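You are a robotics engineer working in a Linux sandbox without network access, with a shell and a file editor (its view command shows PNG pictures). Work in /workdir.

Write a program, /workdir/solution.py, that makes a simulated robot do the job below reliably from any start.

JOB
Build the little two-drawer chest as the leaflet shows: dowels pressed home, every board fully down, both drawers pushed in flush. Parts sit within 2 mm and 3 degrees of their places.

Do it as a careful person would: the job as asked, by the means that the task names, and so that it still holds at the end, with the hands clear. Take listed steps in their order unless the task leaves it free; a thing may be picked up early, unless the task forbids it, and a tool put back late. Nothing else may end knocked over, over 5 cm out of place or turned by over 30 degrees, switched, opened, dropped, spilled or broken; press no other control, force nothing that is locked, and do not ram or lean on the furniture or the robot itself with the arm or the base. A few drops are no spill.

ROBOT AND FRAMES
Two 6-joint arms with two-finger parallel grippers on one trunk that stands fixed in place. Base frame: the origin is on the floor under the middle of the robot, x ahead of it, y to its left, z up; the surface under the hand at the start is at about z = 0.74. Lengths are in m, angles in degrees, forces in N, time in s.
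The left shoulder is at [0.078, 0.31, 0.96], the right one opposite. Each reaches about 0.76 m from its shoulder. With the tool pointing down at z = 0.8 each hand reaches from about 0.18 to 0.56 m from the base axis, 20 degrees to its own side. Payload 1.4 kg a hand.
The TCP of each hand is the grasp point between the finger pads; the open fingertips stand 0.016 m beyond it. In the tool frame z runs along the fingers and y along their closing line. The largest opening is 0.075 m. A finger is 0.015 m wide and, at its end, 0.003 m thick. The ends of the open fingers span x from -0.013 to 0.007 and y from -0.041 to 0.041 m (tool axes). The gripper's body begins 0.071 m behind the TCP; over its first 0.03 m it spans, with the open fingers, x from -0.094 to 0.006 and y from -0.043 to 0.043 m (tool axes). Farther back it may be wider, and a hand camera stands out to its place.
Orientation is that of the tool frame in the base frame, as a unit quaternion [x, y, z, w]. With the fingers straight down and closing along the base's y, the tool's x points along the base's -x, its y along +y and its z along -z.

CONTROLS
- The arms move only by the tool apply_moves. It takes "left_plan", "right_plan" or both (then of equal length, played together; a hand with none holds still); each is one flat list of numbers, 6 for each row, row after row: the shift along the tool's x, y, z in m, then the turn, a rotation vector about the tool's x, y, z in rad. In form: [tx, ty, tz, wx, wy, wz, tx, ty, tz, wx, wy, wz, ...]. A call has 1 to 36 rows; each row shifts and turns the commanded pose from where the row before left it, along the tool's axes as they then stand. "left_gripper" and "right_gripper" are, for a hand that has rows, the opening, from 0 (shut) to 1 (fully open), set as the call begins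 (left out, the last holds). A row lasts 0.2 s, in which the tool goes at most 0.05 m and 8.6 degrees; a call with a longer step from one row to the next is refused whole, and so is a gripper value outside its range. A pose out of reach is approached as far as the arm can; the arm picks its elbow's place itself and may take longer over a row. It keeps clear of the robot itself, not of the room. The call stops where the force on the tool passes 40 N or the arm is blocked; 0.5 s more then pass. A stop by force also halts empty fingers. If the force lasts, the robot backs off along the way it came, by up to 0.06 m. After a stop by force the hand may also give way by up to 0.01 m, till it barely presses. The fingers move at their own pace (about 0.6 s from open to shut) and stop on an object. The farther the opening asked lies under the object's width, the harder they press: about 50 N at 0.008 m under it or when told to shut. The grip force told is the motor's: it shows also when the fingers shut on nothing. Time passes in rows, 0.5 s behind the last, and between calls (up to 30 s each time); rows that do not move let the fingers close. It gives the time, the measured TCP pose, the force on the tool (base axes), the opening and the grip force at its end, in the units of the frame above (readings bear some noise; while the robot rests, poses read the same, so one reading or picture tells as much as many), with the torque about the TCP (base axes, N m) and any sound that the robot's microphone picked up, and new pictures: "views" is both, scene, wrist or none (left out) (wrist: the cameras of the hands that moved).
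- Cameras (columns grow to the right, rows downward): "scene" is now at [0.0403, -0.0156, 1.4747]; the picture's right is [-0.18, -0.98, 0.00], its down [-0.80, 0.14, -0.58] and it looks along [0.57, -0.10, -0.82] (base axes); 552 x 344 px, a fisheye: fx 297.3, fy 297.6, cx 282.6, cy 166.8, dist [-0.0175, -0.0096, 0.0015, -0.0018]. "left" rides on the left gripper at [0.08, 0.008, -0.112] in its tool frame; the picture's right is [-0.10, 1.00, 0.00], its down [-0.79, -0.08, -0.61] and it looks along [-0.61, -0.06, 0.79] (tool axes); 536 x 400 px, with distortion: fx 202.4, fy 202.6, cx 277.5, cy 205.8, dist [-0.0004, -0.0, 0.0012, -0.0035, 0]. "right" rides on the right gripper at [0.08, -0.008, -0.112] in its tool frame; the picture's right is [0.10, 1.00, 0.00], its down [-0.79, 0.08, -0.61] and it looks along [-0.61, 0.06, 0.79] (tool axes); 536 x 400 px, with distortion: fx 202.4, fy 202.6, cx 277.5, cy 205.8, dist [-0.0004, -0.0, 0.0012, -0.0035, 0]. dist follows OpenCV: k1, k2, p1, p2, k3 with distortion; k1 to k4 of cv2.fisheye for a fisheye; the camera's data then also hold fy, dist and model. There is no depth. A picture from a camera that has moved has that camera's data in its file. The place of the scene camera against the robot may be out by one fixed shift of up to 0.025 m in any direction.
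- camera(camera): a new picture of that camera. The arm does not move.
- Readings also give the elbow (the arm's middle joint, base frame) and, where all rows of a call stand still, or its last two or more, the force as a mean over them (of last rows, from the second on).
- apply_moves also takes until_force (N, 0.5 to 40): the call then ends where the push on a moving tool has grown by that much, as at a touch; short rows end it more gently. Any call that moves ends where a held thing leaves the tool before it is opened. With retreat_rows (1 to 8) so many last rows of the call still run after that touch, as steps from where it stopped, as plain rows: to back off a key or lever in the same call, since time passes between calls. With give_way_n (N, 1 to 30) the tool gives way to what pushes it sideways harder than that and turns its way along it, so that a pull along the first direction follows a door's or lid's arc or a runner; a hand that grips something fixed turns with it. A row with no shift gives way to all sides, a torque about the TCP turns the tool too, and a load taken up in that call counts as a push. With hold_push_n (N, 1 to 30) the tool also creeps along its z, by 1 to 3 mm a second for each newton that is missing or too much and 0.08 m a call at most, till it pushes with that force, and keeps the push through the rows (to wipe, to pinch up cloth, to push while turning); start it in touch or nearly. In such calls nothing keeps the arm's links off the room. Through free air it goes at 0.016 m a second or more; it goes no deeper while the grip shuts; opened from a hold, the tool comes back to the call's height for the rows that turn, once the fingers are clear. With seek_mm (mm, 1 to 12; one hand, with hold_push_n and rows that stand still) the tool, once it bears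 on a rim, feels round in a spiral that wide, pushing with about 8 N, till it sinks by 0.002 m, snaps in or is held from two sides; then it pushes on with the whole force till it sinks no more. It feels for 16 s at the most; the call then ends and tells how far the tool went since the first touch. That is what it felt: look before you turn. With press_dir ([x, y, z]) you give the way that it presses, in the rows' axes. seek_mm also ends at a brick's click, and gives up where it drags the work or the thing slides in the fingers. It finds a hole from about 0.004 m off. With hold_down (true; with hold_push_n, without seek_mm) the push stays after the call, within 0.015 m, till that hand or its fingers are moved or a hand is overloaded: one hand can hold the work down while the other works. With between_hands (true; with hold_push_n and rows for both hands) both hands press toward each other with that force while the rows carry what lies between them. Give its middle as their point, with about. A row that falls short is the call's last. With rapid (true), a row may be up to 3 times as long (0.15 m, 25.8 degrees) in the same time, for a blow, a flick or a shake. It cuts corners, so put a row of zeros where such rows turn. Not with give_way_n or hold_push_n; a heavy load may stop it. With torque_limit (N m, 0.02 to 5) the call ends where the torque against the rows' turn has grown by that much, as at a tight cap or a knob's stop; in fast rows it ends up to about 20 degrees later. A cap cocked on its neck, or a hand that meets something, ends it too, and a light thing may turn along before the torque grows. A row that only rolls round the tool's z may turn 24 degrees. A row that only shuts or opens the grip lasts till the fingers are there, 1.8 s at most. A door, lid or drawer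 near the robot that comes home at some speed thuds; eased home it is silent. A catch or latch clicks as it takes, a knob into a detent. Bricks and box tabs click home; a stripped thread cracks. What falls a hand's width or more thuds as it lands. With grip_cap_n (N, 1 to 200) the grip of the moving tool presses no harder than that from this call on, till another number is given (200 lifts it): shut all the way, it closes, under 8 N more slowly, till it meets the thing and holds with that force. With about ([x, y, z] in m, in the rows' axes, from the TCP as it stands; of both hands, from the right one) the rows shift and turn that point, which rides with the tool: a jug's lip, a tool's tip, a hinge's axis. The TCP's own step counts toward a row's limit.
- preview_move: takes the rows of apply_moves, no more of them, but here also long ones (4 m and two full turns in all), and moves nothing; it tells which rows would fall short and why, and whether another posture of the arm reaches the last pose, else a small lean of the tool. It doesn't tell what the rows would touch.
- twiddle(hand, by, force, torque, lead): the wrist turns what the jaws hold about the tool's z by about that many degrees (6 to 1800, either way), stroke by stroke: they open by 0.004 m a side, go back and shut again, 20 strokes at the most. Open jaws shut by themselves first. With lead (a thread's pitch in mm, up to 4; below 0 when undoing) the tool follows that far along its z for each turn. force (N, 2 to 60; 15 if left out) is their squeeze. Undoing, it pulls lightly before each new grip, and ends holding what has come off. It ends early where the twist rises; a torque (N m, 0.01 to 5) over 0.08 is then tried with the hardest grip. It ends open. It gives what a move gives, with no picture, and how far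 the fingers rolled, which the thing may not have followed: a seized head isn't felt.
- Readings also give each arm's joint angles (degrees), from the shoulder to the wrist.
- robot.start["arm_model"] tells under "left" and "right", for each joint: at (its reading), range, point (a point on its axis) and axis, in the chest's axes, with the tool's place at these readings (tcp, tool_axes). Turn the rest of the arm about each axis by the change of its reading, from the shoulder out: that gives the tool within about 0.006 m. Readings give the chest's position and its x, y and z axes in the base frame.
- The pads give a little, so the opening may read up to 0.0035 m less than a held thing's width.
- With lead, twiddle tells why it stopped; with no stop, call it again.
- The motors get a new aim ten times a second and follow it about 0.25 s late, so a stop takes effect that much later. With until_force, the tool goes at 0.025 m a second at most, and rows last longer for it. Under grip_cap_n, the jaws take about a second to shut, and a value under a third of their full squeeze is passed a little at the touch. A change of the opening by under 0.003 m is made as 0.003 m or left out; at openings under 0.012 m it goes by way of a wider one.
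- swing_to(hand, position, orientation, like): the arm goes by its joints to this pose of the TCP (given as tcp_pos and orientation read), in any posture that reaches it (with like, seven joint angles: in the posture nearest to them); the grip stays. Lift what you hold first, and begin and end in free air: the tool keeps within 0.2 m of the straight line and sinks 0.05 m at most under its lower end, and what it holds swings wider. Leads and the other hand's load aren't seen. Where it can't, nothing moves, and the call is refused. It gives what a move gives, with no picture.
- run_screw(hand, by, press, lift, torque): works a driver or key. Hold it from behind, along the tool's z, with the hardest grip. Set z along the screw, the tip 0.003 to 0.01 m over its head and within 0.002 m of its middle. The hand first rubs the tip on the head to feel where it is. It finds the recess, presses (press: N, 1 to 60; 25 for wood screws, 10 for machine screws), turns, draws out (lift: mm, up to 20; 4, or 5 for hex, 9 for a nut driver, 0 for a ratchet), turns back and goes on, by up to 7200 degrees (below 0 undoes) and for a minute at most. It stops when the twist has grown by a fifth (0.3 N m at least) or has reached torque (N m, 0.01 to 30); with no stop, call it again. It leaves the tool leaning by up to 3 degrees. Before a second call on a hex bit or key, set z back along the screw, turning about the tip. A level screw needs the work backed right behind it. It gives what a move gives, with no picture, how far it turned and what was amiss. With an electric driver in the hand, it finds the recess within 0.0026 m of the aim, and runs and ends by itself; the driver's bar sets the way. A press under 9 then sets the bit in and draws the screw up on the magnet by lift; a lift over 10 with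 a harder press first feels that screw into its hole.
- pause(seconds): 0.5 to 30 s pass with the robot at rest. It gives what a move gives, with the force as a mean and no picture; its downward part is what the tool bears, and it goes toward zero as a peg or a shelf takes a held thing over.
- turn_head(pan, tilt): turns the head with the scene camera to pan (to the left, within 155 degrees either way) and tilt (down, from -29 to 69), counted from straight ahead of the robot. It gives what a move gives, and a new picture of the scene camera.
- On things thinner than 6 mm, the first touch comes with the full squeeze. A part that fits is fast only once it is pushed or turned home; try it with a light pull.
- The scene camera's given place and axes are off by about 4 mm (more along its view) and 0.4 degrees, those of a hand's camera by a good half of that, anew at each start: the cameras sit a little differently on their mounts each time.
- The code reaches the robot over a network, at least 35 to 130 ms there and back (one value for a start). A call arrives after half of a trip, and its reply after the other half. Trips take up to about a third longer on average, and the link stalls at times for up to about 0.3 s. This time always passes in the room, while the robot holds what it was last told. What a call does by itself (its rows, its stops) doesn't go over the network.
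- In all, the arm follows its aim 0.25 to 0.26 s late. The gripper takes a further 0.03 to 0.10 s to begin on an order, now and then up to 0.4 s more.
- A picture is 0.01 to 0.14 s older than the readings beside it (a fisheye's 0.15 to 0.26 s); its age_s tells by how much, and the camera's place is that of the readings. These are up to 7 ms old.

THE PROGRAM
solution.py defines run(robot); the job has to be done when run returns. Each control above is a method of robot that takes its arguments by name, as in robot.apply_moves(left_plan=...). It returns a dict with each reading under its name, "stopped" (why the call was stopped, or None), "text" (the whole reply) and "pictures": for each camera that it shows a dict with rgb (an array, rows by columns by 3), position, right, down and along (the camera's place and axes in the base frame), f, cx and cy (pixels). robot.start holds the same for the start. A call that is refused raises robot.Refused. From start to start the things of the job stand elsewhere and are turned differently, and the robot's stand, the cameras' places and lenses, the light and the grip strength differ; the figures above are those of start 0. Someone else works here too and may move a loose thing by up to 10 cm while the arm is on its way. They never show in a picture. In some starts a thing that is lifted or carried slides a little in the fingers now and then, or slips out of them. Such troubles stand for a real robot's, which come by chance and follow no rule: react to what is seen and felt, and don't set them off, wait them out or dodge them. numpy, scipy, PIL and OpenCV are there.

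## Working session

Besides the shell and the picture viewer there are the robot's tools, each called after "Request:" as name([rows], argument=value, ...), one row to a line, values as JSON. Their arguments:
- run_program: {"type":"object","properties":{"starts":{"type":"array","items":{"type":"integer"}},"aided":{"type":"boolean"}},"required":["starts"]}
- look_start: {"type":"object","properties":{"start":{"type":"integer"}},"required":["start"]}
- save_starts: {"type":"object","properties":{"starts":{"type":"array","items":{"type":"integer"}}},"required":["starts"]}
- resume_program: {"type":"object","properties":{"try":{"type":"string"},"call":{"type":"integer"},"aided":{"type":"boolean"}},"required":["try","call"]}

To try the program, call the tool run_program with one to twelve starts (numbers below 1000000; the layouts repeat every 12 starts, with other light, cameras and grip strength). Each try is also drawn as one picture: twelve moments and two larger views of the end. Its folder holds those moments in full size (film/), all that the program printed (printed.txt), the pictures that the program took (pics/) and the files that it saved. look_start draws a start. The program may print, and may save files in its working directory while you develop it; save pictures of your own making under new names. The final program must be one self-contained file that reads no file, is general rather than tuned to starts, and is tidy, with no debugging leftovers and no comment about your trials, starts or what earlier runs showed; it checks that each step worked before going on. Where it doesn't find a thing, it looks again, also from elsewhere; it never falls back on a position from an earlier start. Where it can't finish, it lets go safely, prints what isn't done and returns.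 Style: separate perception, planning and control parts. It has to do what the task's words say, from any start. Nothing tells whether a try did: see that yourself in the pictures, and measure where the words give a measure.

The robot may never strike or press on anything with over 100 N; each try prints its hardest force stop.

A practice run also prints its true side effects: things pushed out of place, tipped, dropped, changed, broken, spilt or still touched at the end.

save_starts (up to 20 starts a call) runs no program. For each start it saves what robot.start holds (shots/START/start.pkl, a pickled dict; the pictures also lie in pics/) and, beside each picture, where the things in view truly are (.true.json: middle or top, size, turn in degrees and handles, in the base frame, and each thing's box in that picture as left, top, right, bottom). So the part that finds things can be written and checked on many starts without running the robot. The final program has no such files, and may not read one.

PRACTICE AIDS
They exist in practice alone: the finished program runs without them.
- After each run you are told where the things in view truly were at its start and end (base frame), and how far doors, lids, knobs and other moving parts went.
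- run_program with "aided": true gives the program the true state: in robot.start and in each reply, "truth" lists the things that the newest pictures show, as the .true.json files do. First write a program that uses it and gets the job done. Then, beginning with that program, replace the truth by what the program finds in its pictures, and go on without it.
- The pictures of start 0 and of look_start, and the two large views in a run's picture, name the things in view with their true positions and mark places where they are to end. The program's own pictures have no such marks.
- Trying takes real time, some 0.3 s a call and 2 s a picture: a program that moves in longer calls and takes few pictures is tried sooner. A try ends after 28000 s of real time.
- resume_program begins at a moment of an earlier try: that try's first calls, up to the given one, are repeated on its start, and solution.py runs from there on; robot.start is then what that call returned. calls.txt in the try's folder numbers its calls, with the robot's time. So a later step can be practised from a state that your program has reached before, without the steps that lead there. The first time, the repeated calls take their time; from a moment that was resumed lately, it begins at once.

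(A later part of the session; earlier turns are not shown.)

```bash
cd /workdir; cat src/h_planner.py
```

```text
# ======================================================================================
# Planning: room to move, routes, grasps, meetings of the hands, and views
# ======================================================================================

class Space:
    """Tells how far a hand, with what it carries, stays from some obstacles."""

    PATCHES = [surface(lo, hi, min(0.005 + 0.2 * (TIP - hi[2]), 0.017)) for lo, hi, _ in make_hand('', 0, None).boxes]
    HAND = np.vstack(PATCHES)
    # How each of these points moves as the hand opens.
    OPENS = np.vstack([np.tile([0, np.sign(patch[:, 1].min() + patch[:, 1].max()) / 2, 0], (len(patch), 1)) for patch in PATCHES])

    def __init__(self, obstacles, load=None):
        self.solids = Solids(obstacles)
        self.points, self.opens = self.HAND, self.OPENS
        self.margin = 0.03 * (TIP - self.HAND[:, 2])
        if load:
            carried = apply(load.grip, load.shell())
            self.points, self.opens = np.vstack([self.points, carried]), np.vstack([self.opens, 0 * carried])
            self.margin = np.r_[self.margin, np.zeros(len(carried))]

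    def cloud(self, tools, opening):
        return apply(tools, self.points + np.asarray(opening)[..., None, None] * self.opens)

    def clearance(self, tools, opening, far=0.035):
        return (self.solids.distance(self.cloud(tools, opening), far) - self.margin).min(axis=-1)

    def leeway(self, tools, opening):
        """How far off sideways a hand may be when it comes down to these poses."""
        clouds = [self.cloud(raised(tools, up), opening) - self.margin[:, None] * UP for up in (0, 0.025)]
        return np.min([(self.solids.distance(cloud, 0.01, 8) - self.margin / 2).min(axis=-1) for cloud in clouds], axis=0)


def safety(leeway):
    """A score for the room to be off: 0 if ample, less if tight, falling fast once there is none."""
    return np.interp(leeway / MM, [-100, -2, 0, 1, 2, 3, 4], [-300, -16, -8, -4.5, -2, -0.6, 0])


def comfort(q):
    """A score for joint angles: 0 well inside their limits, less near them or at full stretch, minus infinity beyond."""
    room, stretch = joint_room(q), np.maximum(55 - q[..., 2] / DEG, 0)
    return np.where(room > 0, 3 * np.sqrt(np.clip(room / (12 * DEG), 0, 1)) - 3 - 0.03 * stretch, -np.inf)


class Choice:
    """A chosen way to hold something, or a stroke with its end; the tool's pose is in the frame of the grips it came from."""

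    def __init__(self, score=-np.inf, hand=None, tool=None, opening=0.0, width=0.0, end=None):
        self.score, self.hand, self.tool, self.opening, self.width, self.end = score, hand, tool, opening, width, end

    def __bool__(self):
        return bool(self.score > -14)


def best_of(choices):
    return max(choices, key=lambda choice: choice.score, default=Choice())


def other(hand):
    return HANDS[1 - HANDS.index(hand)]


def drawer_places(spacing, turns):
    """Poses at which a drawer rests safely on the board."""
    return [pose((x, y, 0), rot_z(turn)) @ pose((-0.055, 0, 0)) for turn in turns
            for x in np.arange(-0.15, 0.151, spacing) for y in np.arange(-0.324, 0.325, spacing)]


class Planner:
    def __init__(self, world, cal, arms, lenses):
        self.world, self.cal, self.arms, self.lenses = world, cal, arms, lenses
        self.random = np.random.default_rng(0)

    def tool(self, hand):
        return self.cal.tool(hand, self.arms[hand].q, self.arms[hand].sense)

    def hand(self, hand):
        return make_hand(hand, self.arms[hand].width, self.tool(hand))

    def trunk(self):
        return make_trunk(inverse(self.cal.board()))

    def things(self, ignore=()):
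        """The room, the robot's trunk, and all that stands on the table."""
        return [part for part in [self.world.room, self.trunk(), *self.world.parts()] if not part.hand and part not in ignore]

    def space(self, hand):
        """The room that a hand has now, with its load, among the things and the other hand."""
        beside = [part for part in (self.hand(other(hand)), self.world.load(other(hand))) if part]
        return Space(self.things() + beside, self.world.load(hand))

    def near(self, hand, tool):
        """Whether the other arm is near a pose of this hand, or near its way there."""
        way = np.linspace(self.tool(hand)[:3, 3], tool[:3, 3], 6)
        return (np.linalg.norm((way - self.tool(other(hand))[:3, 3])[:, :2], axis=1).min() < 0.3
                or self.apart(hand, np.linspace(self.arms[hand].q, self.cal.joints(hand, tool), 4)) < 0.06)

    def apart(self, hand, joints, beside=None):
        """The least room between the arms while one goes through some joint angles, and the other stays or does so too."""
        others = [skeleton(q, other(hand)) for q in ([self.arms[other(hand)].q] if beside is None else beside)]
        return min(elbow_room(one, another) for one in (skeleton(q, hand) for q in joints) for another in others)

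    def between(self, giver, giving, takings):
        """The room between the arms with one hand at a pose and the other at each of some."""
        return self.apart(giver, [self.cal.joints(giver, giving)], self.cal.joints(other(giver), np.array(takings)))

    def hides(self, hand, tools, part, ignore=()):
        """Whether other things hide a part from a hand's camera, a little above some poses."""
        eyes, point = (raised(tools, 0.03) @ inverse(self.cal.fingers[hand]))[..., :3, 3], part.pose[:3, 3] + 0.003 * UP
        return Solids(self.things([part, *ignore])).cast(point, eyes - point)[0] < 1

    def withdrawal(self, hand):
        """A pose a few centimetres off to which a hand gets clear of everything by the freest way."""
        tool = self.tool(hand)
        ways = unit([UP + back * -tool[:3, 2] + aside * tool[:3, 0] + 1e-3 for back in (0, 1, 4) for aside in (0, -1, 1, -3, 3)])
        tools = np.array([[shifted(tool, length * way) for way in ways] for length in (0.006, 0.018, 0.035)])
        clear = self.space(hand).clearance(tools, self.arms[hand].width, 0.02).sum(axis=0)
        return tools[-1, np.argmax(clear + 0.01 * ways[:, 2] + np.minimum(joint_room(self.cal.joints(hand, tools[-1])), 0))]

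    def ease(self, hand, tools, rise=0.03):
        """The comfort of the joints at some tool poses and above them."""
        return np.minimum(comfort(self.cal.joints(hand, tools)), comfort(self.cal.joints(hand, raised(tools, rise))) + 1)

    def above(self, hand, tool, height):
        """The pose straight over another, as near to a height as the joints allow."""
        tools = np.array([raised(tool, up) for up in np.linspace(height, 0.03, 10)])
        room = joint_room(self.cal.joints(hand, tools))
        return tools[np.argmax(room >= min(DEG, room.max()))]

    def lifted(self, hand, q, height):
        """Joint angles that put the tool higher, drawn in and tilted as far as that takes."""
        tool = self.cal.tool(hand, q)
        outward = self.cal.board()[:3, :3].T @ [np.cos(q[0]), np.sin(q[0]), 0]
        options = [pose(tool[:3, 3] + height * ([0, 0, 1] - inward * outward),
                        rot_about(tilt * DEG * np.cross(outward, [0, 0, 1])) @ tool[:3, :3])
                   for tilt in (0, 8, 16, 26, 38) for inward in (0, 0.4, 1)]
        joints = self.cal.joints(hand, np.array(options))
        return joints[np.argmax(joint_room(joints) > min(0, joint_room(q)))]

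    def route(self, hand, goal, opening):
        """Joint angles along a free way to the goal, and the clearance at each."""
        start, space = self.arms[hand].q, self.space(hand)
        ends = space.clearance(self.cal.tool(hand, np.array([start, goal])), opening).min() - 0.001
        apart = min(self.apart(hand, [start, goal]) - 0.002, 0)
        ups = [[[self.lifted(hand, q, h) for h in (0.025, 0.05, 0.09, 0.13)[:n]] for n in range(5)] for q in (start, goal)]
        ways = [[start, *a, *b[::-1], goal] for a in ups[0] for b in ups[1]]
        for _ in range(30):
            a, b = (up[self.random.integers(1, 5)] for up in ups)
            via = (a[-1] + b[-1]) / 2 + self.random.normal([0, -10, -5, 0, 0, 0], [12, 12, 15, 20, 15, 20]) * DEG
            ways.append([start, *a, np.clip(via, JOINT_LOW, JOINT_HIGH), *b[::-1], goal])
        levers = np.array([0.4, 0.4, 0.35, 0.25, 0.18, 0.12])
        lengths = [np.linalg.norm(np.diff(way, axis=0) * levers, axis=1) for way in ways]
        best, lowest = None, np.inf
        for i in np.argsort([length.sum() for length in lengths]):
            if lengths[i].sum() < lowest and np.all(np.isfinite(ways[i])):
                path = np.vstack([start] + [np.linspace(a, b, int(length / 0.015) + 2)[1:]
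                                            for a, b, length in zip(ways[i], ways[i][1:], lengths[i])])
                clear = space.clearance(self.cal.tool(hand, path), opening)
                cost = lengths[i].sum() * (1 + 25 * np.mean(np.square(np.maximum(1 - clear / 0.025, 0))))
                cost += 1000 * max(min(ends, 0.004) - clear.min(), 0) + 60 * max(min(ends, 0.015) - clear.min(), 0)
                if clear.min() > min(ends, 0.001) and cost < lowest and self.apart(hand, path[::2]) > apart:
                    best, lowest = (path, clear), cost
        if best is None:
            raise Trouble(f'the {hand} hand finds no free way')
        return best

    def choose(self, hand, grips, places, ignore=()):
        """The best of the grips for a part that is to be taken or left at each of some places."""
        tools = np.array(places)[:, None] @ grips.tools
        scores = grips.merits + self.ease(hand, tools).sum(axis=0)
        space, best = Space(self.things(ignore)), Choice()
        order = np.argsort(-scores)
        for batch in np.array_split(order, len(order) // 12 + 1):
            if len(batch) and scores[batch[0]] > max(best.score, -14):
                rated = scores[batch] + safety(space.leeway(tools[:, batch], grips.opening).min(axis=0))
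                best = best_of([best, Choice(rated.max(), hand, grips.tools[batch[rated.argmax()]], grips.opening, grips.width)])
        return best

    def leeway(self, choice, ignore=()):
        return Space(self.things(ignore)).leeway(choice.tool, choice.opening)

    def either(self, grips, places, ignore=()):
        return best_of([self.choose(hand, grips, places, ignore) for hand in HANDS])

    def vacant(self, part, places):
        """Those of some places where a part would stand free."""
        around, shell = Solids(self.things([part])), part.shell()
        return (place for place in places if around.distance(apply(raised(place, 0.003), shell), 0.01, 4).min() > 0.008)

    def asides(self, part, point):
        """Places, the nearest first, where a drawer or the loose top is out of a point's way, and grips to take it there."""
        if part is self.world.top:
            grips = TOP_GRIPS
            places = [pose((x, y, 0.025)) for x in (-0.13, -0.115, -0.1, -0.085) for y in np.arange(-0.05, 0.051, 0.01)]
        else:
            grips, places = DRAWER_GRIPS, drawer_places(0.012, heading(part.pose) + np.array([0, -20, 20, -45, 45]) * DEG)
        steps = np.array([step_between(part.pose, place) for place in places]) * [1, 1, 0, 0, 0, 0.06]
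        gaps = Solids([part]).distance(apply(part.pose @ inverse(np.array(places)), point), 0.07)
        tried, lengths = [part.pose], np.linalg.norm(steps, axis=1)
        for place in self.vacant(part, [places[i] for i in np.argsort(lengths - 3 * gaps) if lengths[i] < 0.2]):
            if len(tried) <= 12 and min(np.linalg.norm((place - known)[:2, 3]) for known in tried) > 0.019:
                tried.append(place)
                choice = self.either(grips, [part.pose, place], [part])
                if choice.score > -5:
                    yield place, choice

    def landing_level(self, part):
        """The level on which a part comes to rest if it falls from where it is."""
        around, upright = Solids(self.things([part])), pose([*part.pose[:2, 3], 0], rot_z(heading(part.pose)))
        levels = np.arange(part.pose[2, 3], TABLE * MM, -MM)
        gaps = around.distance(apply(upright, part.shell()) + levels[:, None, None] * UP, 0.01).min(axis=1)
        return levels[np.argmax(gaps < 0)] if np.any(gaps < 0) else TABLE * MM

    def handle(self, hand, moved):
        """The best hold on the work board for a hand that is to go along with it."""
        trunk, choices = Space([self.trunk()]), []
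        for grips in map(copy.copy, HANDLES[hand]):
            ends = moved @ grips.tools
            grips.merits = grips.merits / 3 + self.ease(hand, ends) + safety(trunk.clearance(ends, grips.opening))
            choices.append(self.choose(hand, grips, [np.eye(4)]))
        return best_of(choices)

    def relay(self, giver, part, grips, goals):
        """Two grips, back to back, for a long wall: one to take it up, one for the other hand to take it through its goals."""
        along, pairs = grips.tools[:, 0, 3], [(Choice(), Choice())]
        outward = grips.tools[:, 0, 0] * along > 0
        for least in (0.04, 0.06, 0.08, 0.095):
            first = self.choose(giver, grips.only(outward & (along < -least)), [part.pose], [part])
            if first:
                apart = Space([make_hand(giver, grips.opening, first.tool)]).clearance(grips.tools, grips.opening) > 0.015
                wrists = np.linalg.norm(apply(raised(grips.tools, 0.05), HAND_LINE) - apply(first.tool, -TOOL), axis=-1)
                apart &= wrists.min(axis=1) > ARM_GAP + 0.007
                pairs.append((first, self.choose(other(giver), grips.only(outward & (along > 0) & apart), goals, [part])))
        return max(pairs, key=lambda pair: pair[0].score / 3 + pair[1].score)

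    def rendezvous(self, part, choice):
        """Where a held part is best offered to the other hand, upright."""
        draws = self.random.uniform([-0.15, -0.25, 0.04, -np.pi], [0.15, 0.25, 0.16, np.pi], (4000, 4))
        places = np.array([pose(draw[:3], rot_z(draw[3])) for draw in draws])
        giving, taking = places @ inverse(part.grip), places @ choice.tool
        rooms = [joint_room(self.cal.joints(hand, tools))
                 for hand, tools in ((part.hand, giving), (choice.hand, taking), (choice.hand, raised(taking, 0.05)))]
        giver, taker = Space(self.things(), part), Space(self.things())
        free = [i for i in np.argsort(-np.min(rooms, axis=0))[:300] if min(room[i] for room in rooms) > 0
                and min(giver.clearance(giving[i], 0.01), taker.clearance(taking[i], 0.02)) > 0.02]
        if not free:
            raise Trouble(f'the hands find no place to pass the {part.name}')
        gaps = [self.between(part.hand, giving[i], [taking[i], raised(taking[i], 0.05)]) for i in free]
        return places[free[np.argmax(np.minimum(gaps, 0.005).round(3))]]

    def transfer(self, part, last_grips, goals, grips, stages):
        """The grip that takes a part through its goals or, if none does well, to a stage where it is taken anew."""
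        direct = self.either(last_grips, [part.pose, *goals], [part])
        if direct.score > -2.5 or not stages:
            return direct, None

        def rough(ways, places):
            tools = np.array(places)[:, None] @ ways.tools
            return max((ways.merits + self.ease(hand, tools).sum(axis=0)).max() for hand in HANDS)

        def promise(stage):
            return rough(grips, [part.pose, stage]) + rough(last_grips, [stage, *goals])

        best = direct.score, direct, None
        for stage in sorted(self.vacant(part, stages), key=promise, reverse=True)[:6]:
            first = self.either(grips, [part.pose, stage], [part])
            score = first.score / 3 + self.either(last_grips, [stage, *goals], [part]).score - 1.5
            best = max(best, (score, first, stage), key=lambda option: option[0])
        return best[1:]

    def search(self, hand, dowel, make, low, high, ignore=()):
        """The best of a family of grips or strokes for a dowel, by a random search that narrows round the good ones."""
        space = Space(self.things([dowel, *ignore]))
        settings, kept = self.random.uniform(low, high, (500, len(low))), []
        for width in (0.1, 0.06, 0.04, 0.02, 0):
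            tools, openings, tolerances, merits = (np.array(column) for column in zip(*map(make, settings)))
            scores = merits + self.ease(hand, tools).min(axis=1) - 2 * self.hides(hand, tools[:, 0], dowel, ignore)
            hopeful = np.argsort(-scores - safety(tolerances))[:70 if kept else 160]
            hopeful = hopeful[np.isfinite(scores[hopeful])]
            if len(hopeful):
                leeways = np.minimum(space.leeway(tools[hopeful], openings[hopeful, None]).min(axis=1), tolerances[hopeful])
                kept += zip(scores[hopeful] + safety(leeways), settings[hopeful], tools[hopeful], openings[hopeful])
            kept = sorted(kept, key=lambda entry: -entry[0])[:round(4 + 80 * width)]
            if not kept:
                return Choice()
            parents = np.array([entry[1] for entry in kept])[self.random.integers(len(kept), size=100)]
            reach = width * np.minimum(np.subtract(high, low), 2)
            settings = np.clip(parents + self.random.normal(size=parents.shape) * reach, low, high)
        score, _, tools, opening = kept[0]
        return Choice(score, hand, tools[0], opening, end=tools[-1])

    def squeeze(self, hand, dowel, ignore=()):
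        """The best way for a hand to take a lying dowel at all."""
        low, high = [-3.5, -28 * DEG, -10 * DEG, -0.008, -0.003, 0.004], [3.5, 50 * DEG, 10 * DEG, 0.008, 0.003, 0.011]
        return self.search(hand, dowel, lambda settings: squeeze_grip(dowel, settings), low, high, ignore)

    def nudge(self, hand, dowel):
        """The best stroke to rake a lying dowel nearer, if it is far off, or else to push it clear of other things."""
        middle, beside = dowel.pose[:3, 3], Solids(self.things([dowel])[1:])
        outward = {arm: (middle - apply(inverse(self.cal.board()), SHOULDER[arm]))[:2] for arm in HANDS}

        def rake(settings):
            swing, tilt, side = settings
            tools = rake_stroke(dowel, np.arctan2(*outward[hand][::-1]) + swing, tilt, np.copysign(1, side))
            return tools, 0.0, 0.004, -abs(swing) / (15 * DEG) - abs(tilt / DEG - 54) / 6

        def push(settings):
            azimuth, tilt, side, aside = settings
            tools = nudge_stroke(dowel, azimuth, tilt, np.sign(side) * 75 * DEG + side * 25 * DEG, aside)
            # Room that is gained only after more such strokes counts for less.
            strokes = np.arange(0, 7.1, 0.5)
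            rooms = beside.distance(middle + 0.004 * UP + np.outer(NUDGE * strokes, unit((tools[1] - tools[0])[:3, 3])), 0.03, 20)
            gains = (rooms - rooms[0]) / NUDGE
            open_ = np.minimum.accumulate(gains) > -0.08
            weights = np.interp(strokes, [0, 1, 1.5, 7], [0, 1, 0.5, 0.25])
            gain = np.max(gains * weights, where=open_, initial=0) if open_[2] else -1
            merit = np.interp(gain, [-1, 0.1, 0.3, 1], [-30, -12, -6, 0]) - 8 * abs(tools[0, 2, 0]) - abs(aside) / 0.003
            return tools, 0.0, 0.004, merit

        if min(map(np.linalg.norm, outward.values())) > 0.64:
            return self.search(hand, dowel, rake, [-25 * DEG, 40 * DEG, -1], [25 * DEG, 59 * DEG, 1])
        return self.search(hand, dowel, push, [-3.5, 0, -1, -0.0025], [3.5, 54 * DEG, 1, 0.0025])

    def laying(self, dowel, picker):
        """The tool pose for laying a held dowel on the loose top, and its place there, where a hand can take it by one end."""
        spots = apply(self.world.top.pose, [(x, y, 0.015) for x in (-0.03, -0.01, 0.01) for y in np.arange(-0.09, 0.1, 0.03)])
        ends = np.vstack([apply(dowel.grip, dowel.rounds[0][0]), TIP_CORNERS])
        turns = [tool_axes(azimuth * DEG, tilt * DEG) for azimuth in range(0, 360, 15) for tilt in range(-24, 57, 8)]
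        tools = np.array([pose(spot - np.r_[R[:2] @ dowel.grip[:3, 3], (ends @ R[2]).min()], R)
                          for R in turns for spot in spots if spot[0] > RAILS[0] * MM])
        held = tools @ dowel.grip
        scores = self.ease(dowel.hand, tools) - 8 * np.abs(held[:, 2, 2]) + tools[:, 2, 2] ** 2 - 1
        for loose in self.world.loose_dowels():
            scores -= 6 * (np.linalg.norm((held - loose.pose)[:, :3, 3], axis=1) < 0.04)
        space, best = Space(self.things()), (-14, None, None)
        for i in np.argsort(-scores)[:400]:
            if scores[i] > best[0]:
                R = rot_z(np.arctan2(held[i, 1, 2], held[i, 0, 2])) @ rot_y(np.pi / 2)
                place = pose([*held[i, :2, 3], spots[0, 2] + 0.004], R)
                picks = free_end_grips(place)
                # The dowel may come to rest a little off its place.
                leeways = space.leeway(picks.tools, picks.opening) - 0.005
                score = scores[i] + np.max(picks.merits + self.ease(picker, picks.tools) + safety(leeways))
                score += safety(space.leeway(raised(tools[i], 0.005), self.arms[dowel.hand].width + 0.01) - 0.003)
                best = max(best, (score, tools[i], place), key=lambda option: option[0])
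        if best[1] is None:
            raise Trouble('there is no room to lay the dowel down')
        return best[1:]

    def meeting(self, dowel, leans, overlap):
        """Poses of giver and taker for passing a held dowel, and the taker's lean; the overlap shrinks if it must."""
        giver, taker = dowel.hand, other(dowel.hand)
        hands, space = Space([make_hand(giver, 0.016, np.eye(4))]), Space(self.things())
        for overlap in np.arange(overlap, 0.008, -0.001):
            offsets = np.vstack([spun(dowel.grip @ FLIP) @ inverse(axial_grip(lean, overlap)) for lean in leans])
            gaps = (hands.solids.distance(hands.cloud(offsets, 0.018)) - 5 * hands.margin).min(axis=1)
            if np.sum(gaps > 0.0015) >= 4:
                break
        side = 1 if giver == 'left' else -1
        low, high = np.array([[0.32, -0.15, 0.86, -110, -10, -110], [0.5, 0.15, 1.06, 10, 100, 110]])
        draws = self.random.uniform(low, high, (3000, 6))
        for width in (0.08, 0.03, 0):
            tools = inverse(self.cal.board()) @ np.array([
                pose(d[:3], tool_axes(side * d[3] * DEG, d[4] * DEG, d[5] * DEG)) for d in draws])[:, None]
            takers = tools @ offsets
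            scores = np.where(gaps > 0, 400 * np.minimum(gaps, 0.003), -np.inf) - 8 * tools[..., 2, 3]
            scores += comfort(self.cal.joints(taker, shifted(takers, 0.05 * (tools @ dowel.grip)[..., :3, 2])))
            for hand, T in ((giver, tools), (taker, takers)):
                q, camera = self.cal.joints(hand, T), T @ inverse(self.cal.fingers[hand])
                scores += comfort(q) - np.nan_to_num(np.abs(q[..., 4]) + 0.3 * np.abs(q[..., 5]))
                scores += np.minimum(-camera[..., 2, 2], 0.4)
                scores += 60 * np.minimum(np.minimum(camera[..., 2, 3], apply(T, -TOOL)[..., 2] - 0.03) - 0.13, 0)
            parents = draws[np.argsort(-scores.max(axis=1))[:30]]
            draws = np.clip(np.repeat(parents, 25, axis=0) + self.random.normal(size=(750, 6)) * width * (high - low), low, high)
        for flat in np.argsort(-scores, axis=None)[:2000:5]:
            i, j = np.unravel_index(flat, scores.shape)
            if (np.isfinite(scores[i, j]) and self.between(giver, tools[i, 0], [takers[i, j]]) > 0.005
                    and space.clearance(np.array([tools[i, 0], takers[i, j]]), 0.02, 0.06).min() > 0.025):
                return tools[i, 0], takers[i, j], leans[j * len(leans) // len(offsets)]
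        return None

    def viewpoints(self, hand, points, weights, obstacles):
        """Free tool poses whose camera frames some weighted points, and the points' worth from there; the best come first."""
        count, base = 700, self.cal.board()
        aims = points[self.random.choice(len(points), count, p=weights / weights.sum())]
        draws = self.random.uniform([-70, -10, -100, 0.12], [70, 55, 100, 0.27], (count, 4))
        seat = inverse(self.cal.fingers[hand])
        tools = []
        for aim, (swing, tilt, roll, distance) in zip(aims, draws):
            outward = aim - apply(inverse(base), SHOULDER[hand])
            R = tool_axes(np.arctan2(outward[1], outward[0]) + swing * DEG, tilt * DEG, roll * DEG)
            ray = unit([*self.random.uniform([-0.8, -0.6], [0.8, 0.6]), 1])
            tools.append(pose(aim - R @ apply(seat, distance * ray), R))
        tools = np.array(tools)
        joints = self.cal.joints(hand, tools)
        tools, joints = (values[joint_room(joints) > 3 * DEG] for values in (tools, joints))
        local = apply(inverse(tools @ seat), points)
        framed = np.all(np.abs(local[..., :2]) < [1.15, 0.85] * local[..., 2:], axis=-1)
        worth = framed * weights * np.minimum(1, 0.18 / np.maximum(np.linalg.norm(local, axis=-1), 0.01)) ** 2
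        worth *= np.exp(-0.15 * np.linalg.norm(joints - self.arms[hand].q, axis=1))[:, None]
        space = Space(obstacles, self.world.load(hand))
        for i in np.argsort(-worth.sum(axis=1)):
            if space.clearance(tools[i], self.arms[hand].width) > 0.02:
                yield tools[i], worth[i]

    def view(self, hand, points, weights, floor):
        """The tool pose over a floor whose camera shows most of some weighted points, and how much that is."""
        best = None, 0
        options = (option for option in self.viewpoints(hand, points, weights, self.things()) if option[0][2, 3] > floor)
        for tool, worth in itertools.islice(options, 40):
            if worth.sum() <= best[1]:
                break
            eye = (tool @ inverse(self.cal.fingers[hand]))[:3, 3]
            solids = Solids(self.things()[1:] + [make_hand(hand, self.arms[hand].width, tool)])
            gain = worth[solids.cast(eye, points - eye)[0] > 0.98].sum()
            if gain > best[1]:
                best = tool, gain
        return best

    def vantage(self, hand, part, way=()):
        """The tool pose whose camera best tells how a part stands to the chest, and the doubt that is left.

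        It keeps clear of the hand that holds the part, on their way through some places.
        """
        tools = [place @ inverse(part.grip) for place in (part.pose, *way)] if part.hand else []
        tools += [raised(tool, 0.045) for tool in tools[-1:]]
        busy = [make_hand(part.hand, 0.03, tool) for tool in tools]
        joints = [q for q in (self.cal.joints(part.hand, tool) for tool in tools) if np.all(np.isfinite(q))]
        own, chest = (apply(thing.pose, thing.shell(0.04)) for thing in (part, self.world.chest))
        points = np.vstack([own, chest[np.argsort(Solids([part]).distance(chest, 0.2))[:len(own)]]])
        lens, best = copy.copy(self.lenses[hand]), (None, np.inf)
        obstacles = self.things() + busy + [part.at(place) for place in (part.pose, *way)]
        options = self.viewpoints(hand, points, np.ones(len(points)), obstacles)
        options = (tool for tool, _ in options if not joints or self.apart(hand, [self.cal.joints(hand, tool)], joints) > 0.03)
        for tool in itertools.islice(options, 50):
            lens.pose = tool @ inverse(self.cal.fingers[hand])
            blockers = self.things([part, self.world.chest]) + busy[:1] + [make_hand(hand, self.arms[hand].width, tool)]
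            best = min(best, (tool, foresee(lens, part, self.world.chest, blockers)), key=lambda option: option[1])
        return best
```

```bash
cd /workdir; cat src/k_board.py src/z_job.py src/zz_run.py
```

```text
# ======================================================================================
# The job: handling parts, and bringing the work within reach
# ======================================================================================

IN_HAND = spread(1.2, 0.3, 1.2, 0.5, 2, 0.4)


class Bench:
    """Takes hold of parts and moves them about."""

    def __init__(self, survey):
        self.survey, self.rig, self.world, self.cal, self.plan = survey, survey.rig, survey.world, survey.cal, survey.plan

    def line_up(self, hand, aim, gap, point=TIP_MIDDLE, way=UP, within=0.0008, turn=DEG, tries=4):
        """Brings a hand, under the cameras' eyes, to a gap short of the pose that the aim gives by the latest pictures."""
        for _ in range(3):
            self.rig.settle(hand, shifted(aim(), gap * way), point, within, tries, way, turn)
            self.rig.look(hand)
            if self.world.chest.lost:
                raise Trouble('the chest is not where it was')
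            if self.rig.is_at(hand, shifted(aim(), gap * way), point, 1.5 * within, way, 1.5 * turn):
                break

    def grip(self, hand, *widths):
        """Shuts the fingers, and checks that they have stopped on something of one of these widths."""
        width = self.rig.set_fingers(hand, 0)
        if not any(max(wanted - 0.004, 0.001) < width < wanted + 0.0025 for wanted in widths):
            raise Trouble(f'the {hand} fingers have missed their hold')
        return width

    def check_hold(self, part, doubt=IN_HAND):
        """Measures how a part sits in the fingers, even if it has swung round between them."""
        part.doubt(doubt, self.rig.tool(part.hand))
        pictures, seen = self.rig.look(part.hand)
        if self.rig.arms[part.hand].width < 0.001:
            raise Trouble(f'the {part.name} has slipped from the fingers')
        if part.lost:
            tool = self.rig.tool(part.hand)
            swung = [tool @ pose(R=rot_y(angle * DEG)) @ part.grip for angle in range(-60, 61, 8)]
            place = track_down(pictures[0], part, self.world.besides(part), swung, spread(4, 4, 4, 3, 3, 3))
            part.grip, part.lost = part.grip if place is None else inverse(tool) @ place, False
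            self.rig.carry()
        return part in seen

    def take(self, part, choice, errand=None):
        """Grips a wall of a part from above and lifts the part clear."""
        hand = choice.hand
        self.rig.go(hand, raised(part.pose @ choice.tool, 0.05), choice.opening)
        part.stir(0.7)
        if part not in self.rig.look(hand)[1]:
            part.lost = True
            raise Trouble(f'the {part.name} is not where it was')
        self.line_up(hand, lambda: part.pose @ choice.tool, 0.028, within=0.0012)
        self.rig.glide(hand, part.pose @ choice.tool)
        self.rig.settle(hand, part.pose @ choice.tool, within=0.0015, tries=2)
        self.rig.look(hand)
        self.pinch(part, choice)
        part.taken_from, part.errand, part.base = part.pose, errand, None
        self.lift(part)
        self.check_hold(part)

    def lift(self, part):
        """Raises a held part until it is out of whatever guides it."""
        for _ in range(3):
            self.rig.rise(part.hand, 0.03)
            if Solids(self.plan.things()).distance(apply(part.pose, part.shell())).min() > 0.002:
                break

    def pinch(self, part, choice):
        """Shuts the fingers on a wall, which draws it in line with them."""
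        self.grip(choice.hand, choice.width)
        off = step_between(choice.tool, inverse(part.pose) @ self.rig.tool(choice.hand))
        part.hand, part.grip = choice.hand, inverse(choice.tool @ step_pose(off * [1, 0, 1, 0, 1, 0]))

    def pass_on(self, part, choice):
        """Has the other hand take a held wall from above."""
        giver, taker = part.hand, choice.hand
        self.bring(part, self.plan.rendezvous(part, choice))
        self.rig.travel(taker, raised(part.pose @ choice.tool, 0.05), choice.opening + 0.006)
        for gap in (0.028, 0.028, 0):
            self.rig.look(*HANDS)
            self.rig.settle(taker, raised(part.pose @ choice.tool, gap), within=0.0015, tries=3)
        self.pinch(part, choice)
        self.rig.set_fingers(giver, choice.opening + 0.006)
        self.rig.rise(giver, 0.04)
        self.rig.park(giver)
        self.check_hold(part)

    def hover(self, part, base, place, point=(0, 0, 0), way=UP, within=0.0008, turn=0.4 * DEG, tries=7):
        """Lines up a point of a held part with a place in the frame of a base."""
        point = apply(part.grip, point)
        self.line_up(part.hand, lambda: base.pose @ place @ inverse(part.grip), 0, point, way, within, turn, tries)

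    def bring(self, part, place):
        self.rig.go(part.hand, place @ inverse(part.grip))
        self.check_hold(part)

    def set_down(self, part, place):
        hand = part.hand
        self.bring(part, raised(place, 0.025))
        self.hover(part, self.world.board, raised(place, 0.006), within=0.002, turn=DEG, tries=4)
        self.rig.glide(hand, raised(place, -0.0015) @ inverse(part.grip), 0.003)
        self.rig.release(hand, self.rig.arms[hand].width + 0.012)
        part.rest(place[2, 3])
        self.rig.rise(hand, 0.04)
        self.rig.look(hand)

    def deliver(self, part):
        """Sets a part down at the end of its errand; should that fail, its errand is to go back."""
        place, part.errand = part.errand, part.taken_from
        self.set_down(part, place)

    def fetch(self, part, last_grips, goals, grips=None, stages=()):
        """Takes up a part so that it can go through its goals, and sets it down for a new grip where that is needed."""
        for _ in range(4):
            choice, stage = self.plan.transfer(part, last_grips, goals, grips or last_grips, stages)
            if not choice:
                break
            self.take(part, choice, stage)
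            if stage is None:
                return
            self.deliver(part)
        raise Trouble(f'no hand can bring the {part.name} to its place')

    def push_down(self, point, force):
        """Presses on a point with the shut fingers."""
        choice = self.plan.either(touches(point + 0.008 * UP, -UP), [np.eye(4)])
        if not choice:
            raise Trouble('no hand can press there')
        self.rig.go(choice.hand, raised(choice.tool, 0.015), 0.0)
        self.line_up(choice.hand, lambda: choice.tool, -0.003, within=0.0015)
        self.rig.press(choice.hand, force)
        self.rig.relax(choice.hand)
        self.rig.rise(choice.hand, 0.035)

    def take_handle(self, hand, moved):
        for _ in range(3):
            choice = self.plan.handle(hand, moved)
            if not choice:
                raise Trouble(f'the {hand} hand finds no hold on the work board')
            over = self.plan.above(hand, choice.tool, 0.05 if hand == 'right' else 0.075)
            self.rig.go(hand, over, choice.opening)
            self.survey.update_dowels(self.rig.look(hand)[0][0])
            if self.plan.leeway(choice) > 0.002:
                break
        self.rig.settle(hand, over, within=0.002)
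        self.line_up(hand, lambda: choice.tool, 0.014, within=0.0012)
        self.rig.glide(hand, choice.tool)
        self.grip(hand, choice.width)
        return choice.opening

    def slide_board(self, goal):
        """Slides the work board with both hands to a pose in the base frame."""
        start = self.cal.board()
        moved = inverse(start) @ goal
        openings = {hand: self.take_handle(hand, moved) for hand in HANDS}
        first = {hand: self.rig.tool(hand) for hand in HANDS}
        way = unit(moved[:3, 3])
        forces = {hand: 6 * way + 4 * UP for hand in HANDS}
        try:
            for _ in range(20):
                left_over = max((apply(moved, first[hand][:3, 3]) - self.rig.tool(hand)[:3, 3]) @ way for hand in HANDS)
                if left_over < 0.005:
                    break
                ends = {hand: shifted(moved @ first[hand], -max(left_over - 0.02, 0) * way) for hand in HANDS}
                self.rig.follow({hand: self.rig.course(hand, raised(end, (self.rig.tool(hand) - end)[2, 3]), forces[hand])
                                 for hand, end in ends.items()}, 0.006)
                # Pushing along the table also drives the soft arms up or down; they are kept lifting a little.
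                forces = {hand: 0.7 * np.clip(self.rig.arms[hand].force[2] + 3, -15, 15) * UP for hand in HANDS}
        finally:
            self.rig.relax(*HANDS)
            before, after = (np.array([tools[hand][:3, 3] * [1, 1, 0] for hand in HANDS])
                             for tools in (first, {hand: self.rig.tool(hand) for hand in HANDS}))
            R = rot_z(np.diff([np.arctan2(*(ends[0] - ends[1])[1::-1]) for ends in (before, after)])[0])
            self.survey.shift_board(start @ pose(after.mean(axis=0) - R @ before.mean(axis=0), R), 4 * MM, 0.7 * DEG)
            self.world.dowels = []
            for hand in HANDS:
                self.rig.set_fingers(hand, openings[hand])
            for hand in HANDS:
                self.rig.rise(hand, 0.09, 0.012)
            for hand in HANDS:
                self.rig.look(hand)


# ======================================================================================
# The job as a whole
# ======================================================================================

# Where the work board's middle is wanted, ahead of the robot; after the longest pull it still lies safely on the table.
DOWEL_DISTANCE, CARCASS_DISTANCE, LONGEST_PULL = 0.405, 0.35, 0.18


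class Job:
    def __init__(self, robot):
        self.world = World()
        self.rig = Rig(robot, self.world)
        self.survey = Survey(self.rig)
        self.bench = Bench(self.survey)
        self.dowelling, self.carcass, self.drawers = Dowelling(self.bench), Carcass(self.bench), Drawers(self.bench)
        self.origin = None

    def persist(self, step, done, setbacks=6, rounds=12):
        """Repeats a step until it is done, and sets things straight after each trouble."""
        for _ in range(rounds):
            if done():
                return
            try:
                if self.world.lost():
                    self.survey.relocate()
                for part in self.world.parts():
                    if part.hand and part.errand is not None:
                        self.bench.deliver(part)
                step()
            except MISHAPS as trouble:
                setbacks -= 1
                if setbacks < 0:
                    raise
                print('Trying again:', str(trouble).split(';')[0])
                self.recover()
        if not done():
            raise Trouble('the step makes no headway')

    def recover(self):
        """Frees the hands, the empty ones first, and finds out what has become of their loads."""
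        if self.rig.onlooker:
            with contextlib.suppress(*MISHAPS):
                self.rig.park(self.rig.onlooker)
        for hand in sorted(HANDS, key=lambda hand: bool(self.world.load(hand))):
            arm, load = self.rig.arms[hand], self.world.load(hand)
            if load and arm.width < 0.001:
                self.write_off(load)
            with contextlib.suppress(*MISHAPS):
                self.rig.relax(hand)
                if not self.world.load(hand) and arm.gripping:
                    self.rig.set_fingers(hand, arm.width + 0.01)
                bulky = self.world.load(hand) not in (None, *self.world.dowels)
                if not bulky and self.rig.plan.space(hand).clearance(self.rig.tool(hand), arm.width) < 0.01:
                    self.rig.glide(hand, self.rig.plan.withdrawal(hand))

    def write_off(self, load):
        """Notes that a part has fallen from the fingers."""
        load.hand = load.errand = None
        if load in self.world.dowels:
            self.world.dowels.remove(load)
        else:
            load.rest(self.rig.plan.landing_level(load))
            load.lost = True

    def next_stop(self, goal, least):
        """The pose nearest to a goal to which holds that score enough can slide the work board; None if that is hardly a move."""
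        here = self.rig.cal.board()
        distance = np.linalg.norm((goal - here)[:2, 3])
        for length in np.arange(distance, 0.014, -0.006):
            place = blend(here, goal, length / distance)
            if all(self.rig.plan.handle(hand, inverse(here) @ place).score > least for hand in HANDS):
                return place
        return None

    def slide_board(self, goal, near):
        """Slides the work board toward a goal, with poor holds if the good ones do not bring it near, and tells if it is near."""
        for least in (-4, -12):
            self.persist(lambda: self.bench.slide_board(self.next_stop(goal, least)),
                         lambda: self.next_stop(goal, least) is None, 3, 6)
            if np.linalg.norm((goal - self.rig.cal.board())[:2, 3]) < near:
                return True
        return False

    def draw_board_near(self, distance, near=0.07):
        """Pulls the work board toward the robot as far as that can be done; the work is tried wherever it ends."""
        self.origin = self.rig.cal.board() if self.origin is None else self.origin
        try:
            self.slide_board(shifted(self.origin, [-np.clip(self.origin[0, 3] - distance, 0, LONGEST_PULL), 0, 0]), near)
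        except MISHAPS:
            self.recover()

    def set_dowels(self):
        self.draw_board_near(DOWEL_DISTANCE)
        self.persist(self.dowelling.advance, lambda: not self.dowelling.empty, 24, 100)

    def stand_uprights(self):
        self.draw_board_near(CARCASS_DISTANCE)
        for upright in self.world.uprights:
            self.persist(lambda: self.carcass.stand(upright), lambda: upright.home)

    def fit_back(self):
        self.draw_board_near(CARCASS_DISTANCE, 0.033)
        self.persist(self.carcass.fit_back, lambda: self.world.back.home)

    def put_top_on(self):
        self.persist(self.carcass.cap, lambda: self.world.top.home)

    def slide_drawers_in(self):
        self.persist(self.drawers.advance, lambda: not self.drawers.empty, 8, 30)

    def put_board_back(self):
        if self.origin is not None and not self.slide_board(self.origin, 0.025):
            raise Trouble('the hands find no hold on the work board')

    def leave_safely(self):
        """Puts down whatever the hands still hold."""
        for hand in HANDS:
            with contextlib.suppress(*MISHAPS):
                load = self.world.load(hand)
                if load in self.world.dowels:
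                    self.dowelling.lay_out(load)
                elif load:
                    self.bench.set_down(load, load.taken_from)


def run(robot):
    job = Job(robot)
    steps = [('finding the parts', job.survey.begin), ('the dowels', job.set_dowels),
             ('the partition and the sides', job.stand_uprights), ('the back', job.fit_back),
             ('the top', job.put_top_on), ('the drawers', job.slide_drawers_in)]
    for index, (_, step) in enumerate(steps):
        try:
            step()
        except MISHAPS as trouble:
            print(f'Stopped: {trouble}.  Not done:', ', '.join(name for name, _ in steps[index:]))
            job.leave_safely()
            break
    try:
        job.put_board_back()
    except MISHAPS as trouble:
        print(f'Stopped: {trouble}.  Not done: putting the work board back')
    with contextlib.suppress(*MISHAPS):
        job.rig.park(*HANDS)
```

```bash
cd /workdir; ls tmp | head -50; ls runs | tail -40; ls runs/040_start140; ls runs/041_start152; cat dev/env.py; cat dev/mk.sh
```

```text
a.png
b.png
src_ctx_before_chest
v1.py
037_start126
037_start127
037_start128
037_start129
037_start130
037_start131
037_start132
037_start133
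037_start134
037_start135
037_start136
037_start137
038_start127
038_start129
039_start127
039_start129
040_start138
040_start139
040_start140
040_start141
040_start142
040_start143
040_start144
040_start145
040_start146
040_start147
040_start148
040_start149
041_start150
041_start151
041_start152
041_start153
041_start154
041_start155
041_start156
041_start157
041_start158
041_start159
041_start160
041_start161
<lambda>.ck
calls.txt
film
film.png
fit_back.ck
log.pkl
log.txt
ov
pics
printed.txt
put_board_back.ck
put_top_on.ck
set_dowels.ck
slide_drawers_in.ck
solution.py
stand_uprights.ck
calls.txt
film
film.png
pics
printed.txt
solution.py
import glob as _g
for _f in sorted(_g.glob('/workdir/src/[a-z]_*.py'))+['/workdir/dev/dbg.py']: exec(compile(open(_f).read(),_f,'exec'))
def offline():
    g=globals(); exec(open('/workdir/dev/probe.py').read(),g); import types
    g['P']=types.SimpleNamespace(n=0,t=0,truth=[]); m=types.ModuleType('<run_path>'); m.__dict__.update(g); sys.modules['<run_path>']=m
#!/bin/bash
# usage: mk.sh files... : dev build of solution.py
cd /workdir; cat src/[a-z]_*.py dev/dbg.py dev/probe.py dev/hooks.py "$@" > solution.py; python3 -m py_compile solution.py
```

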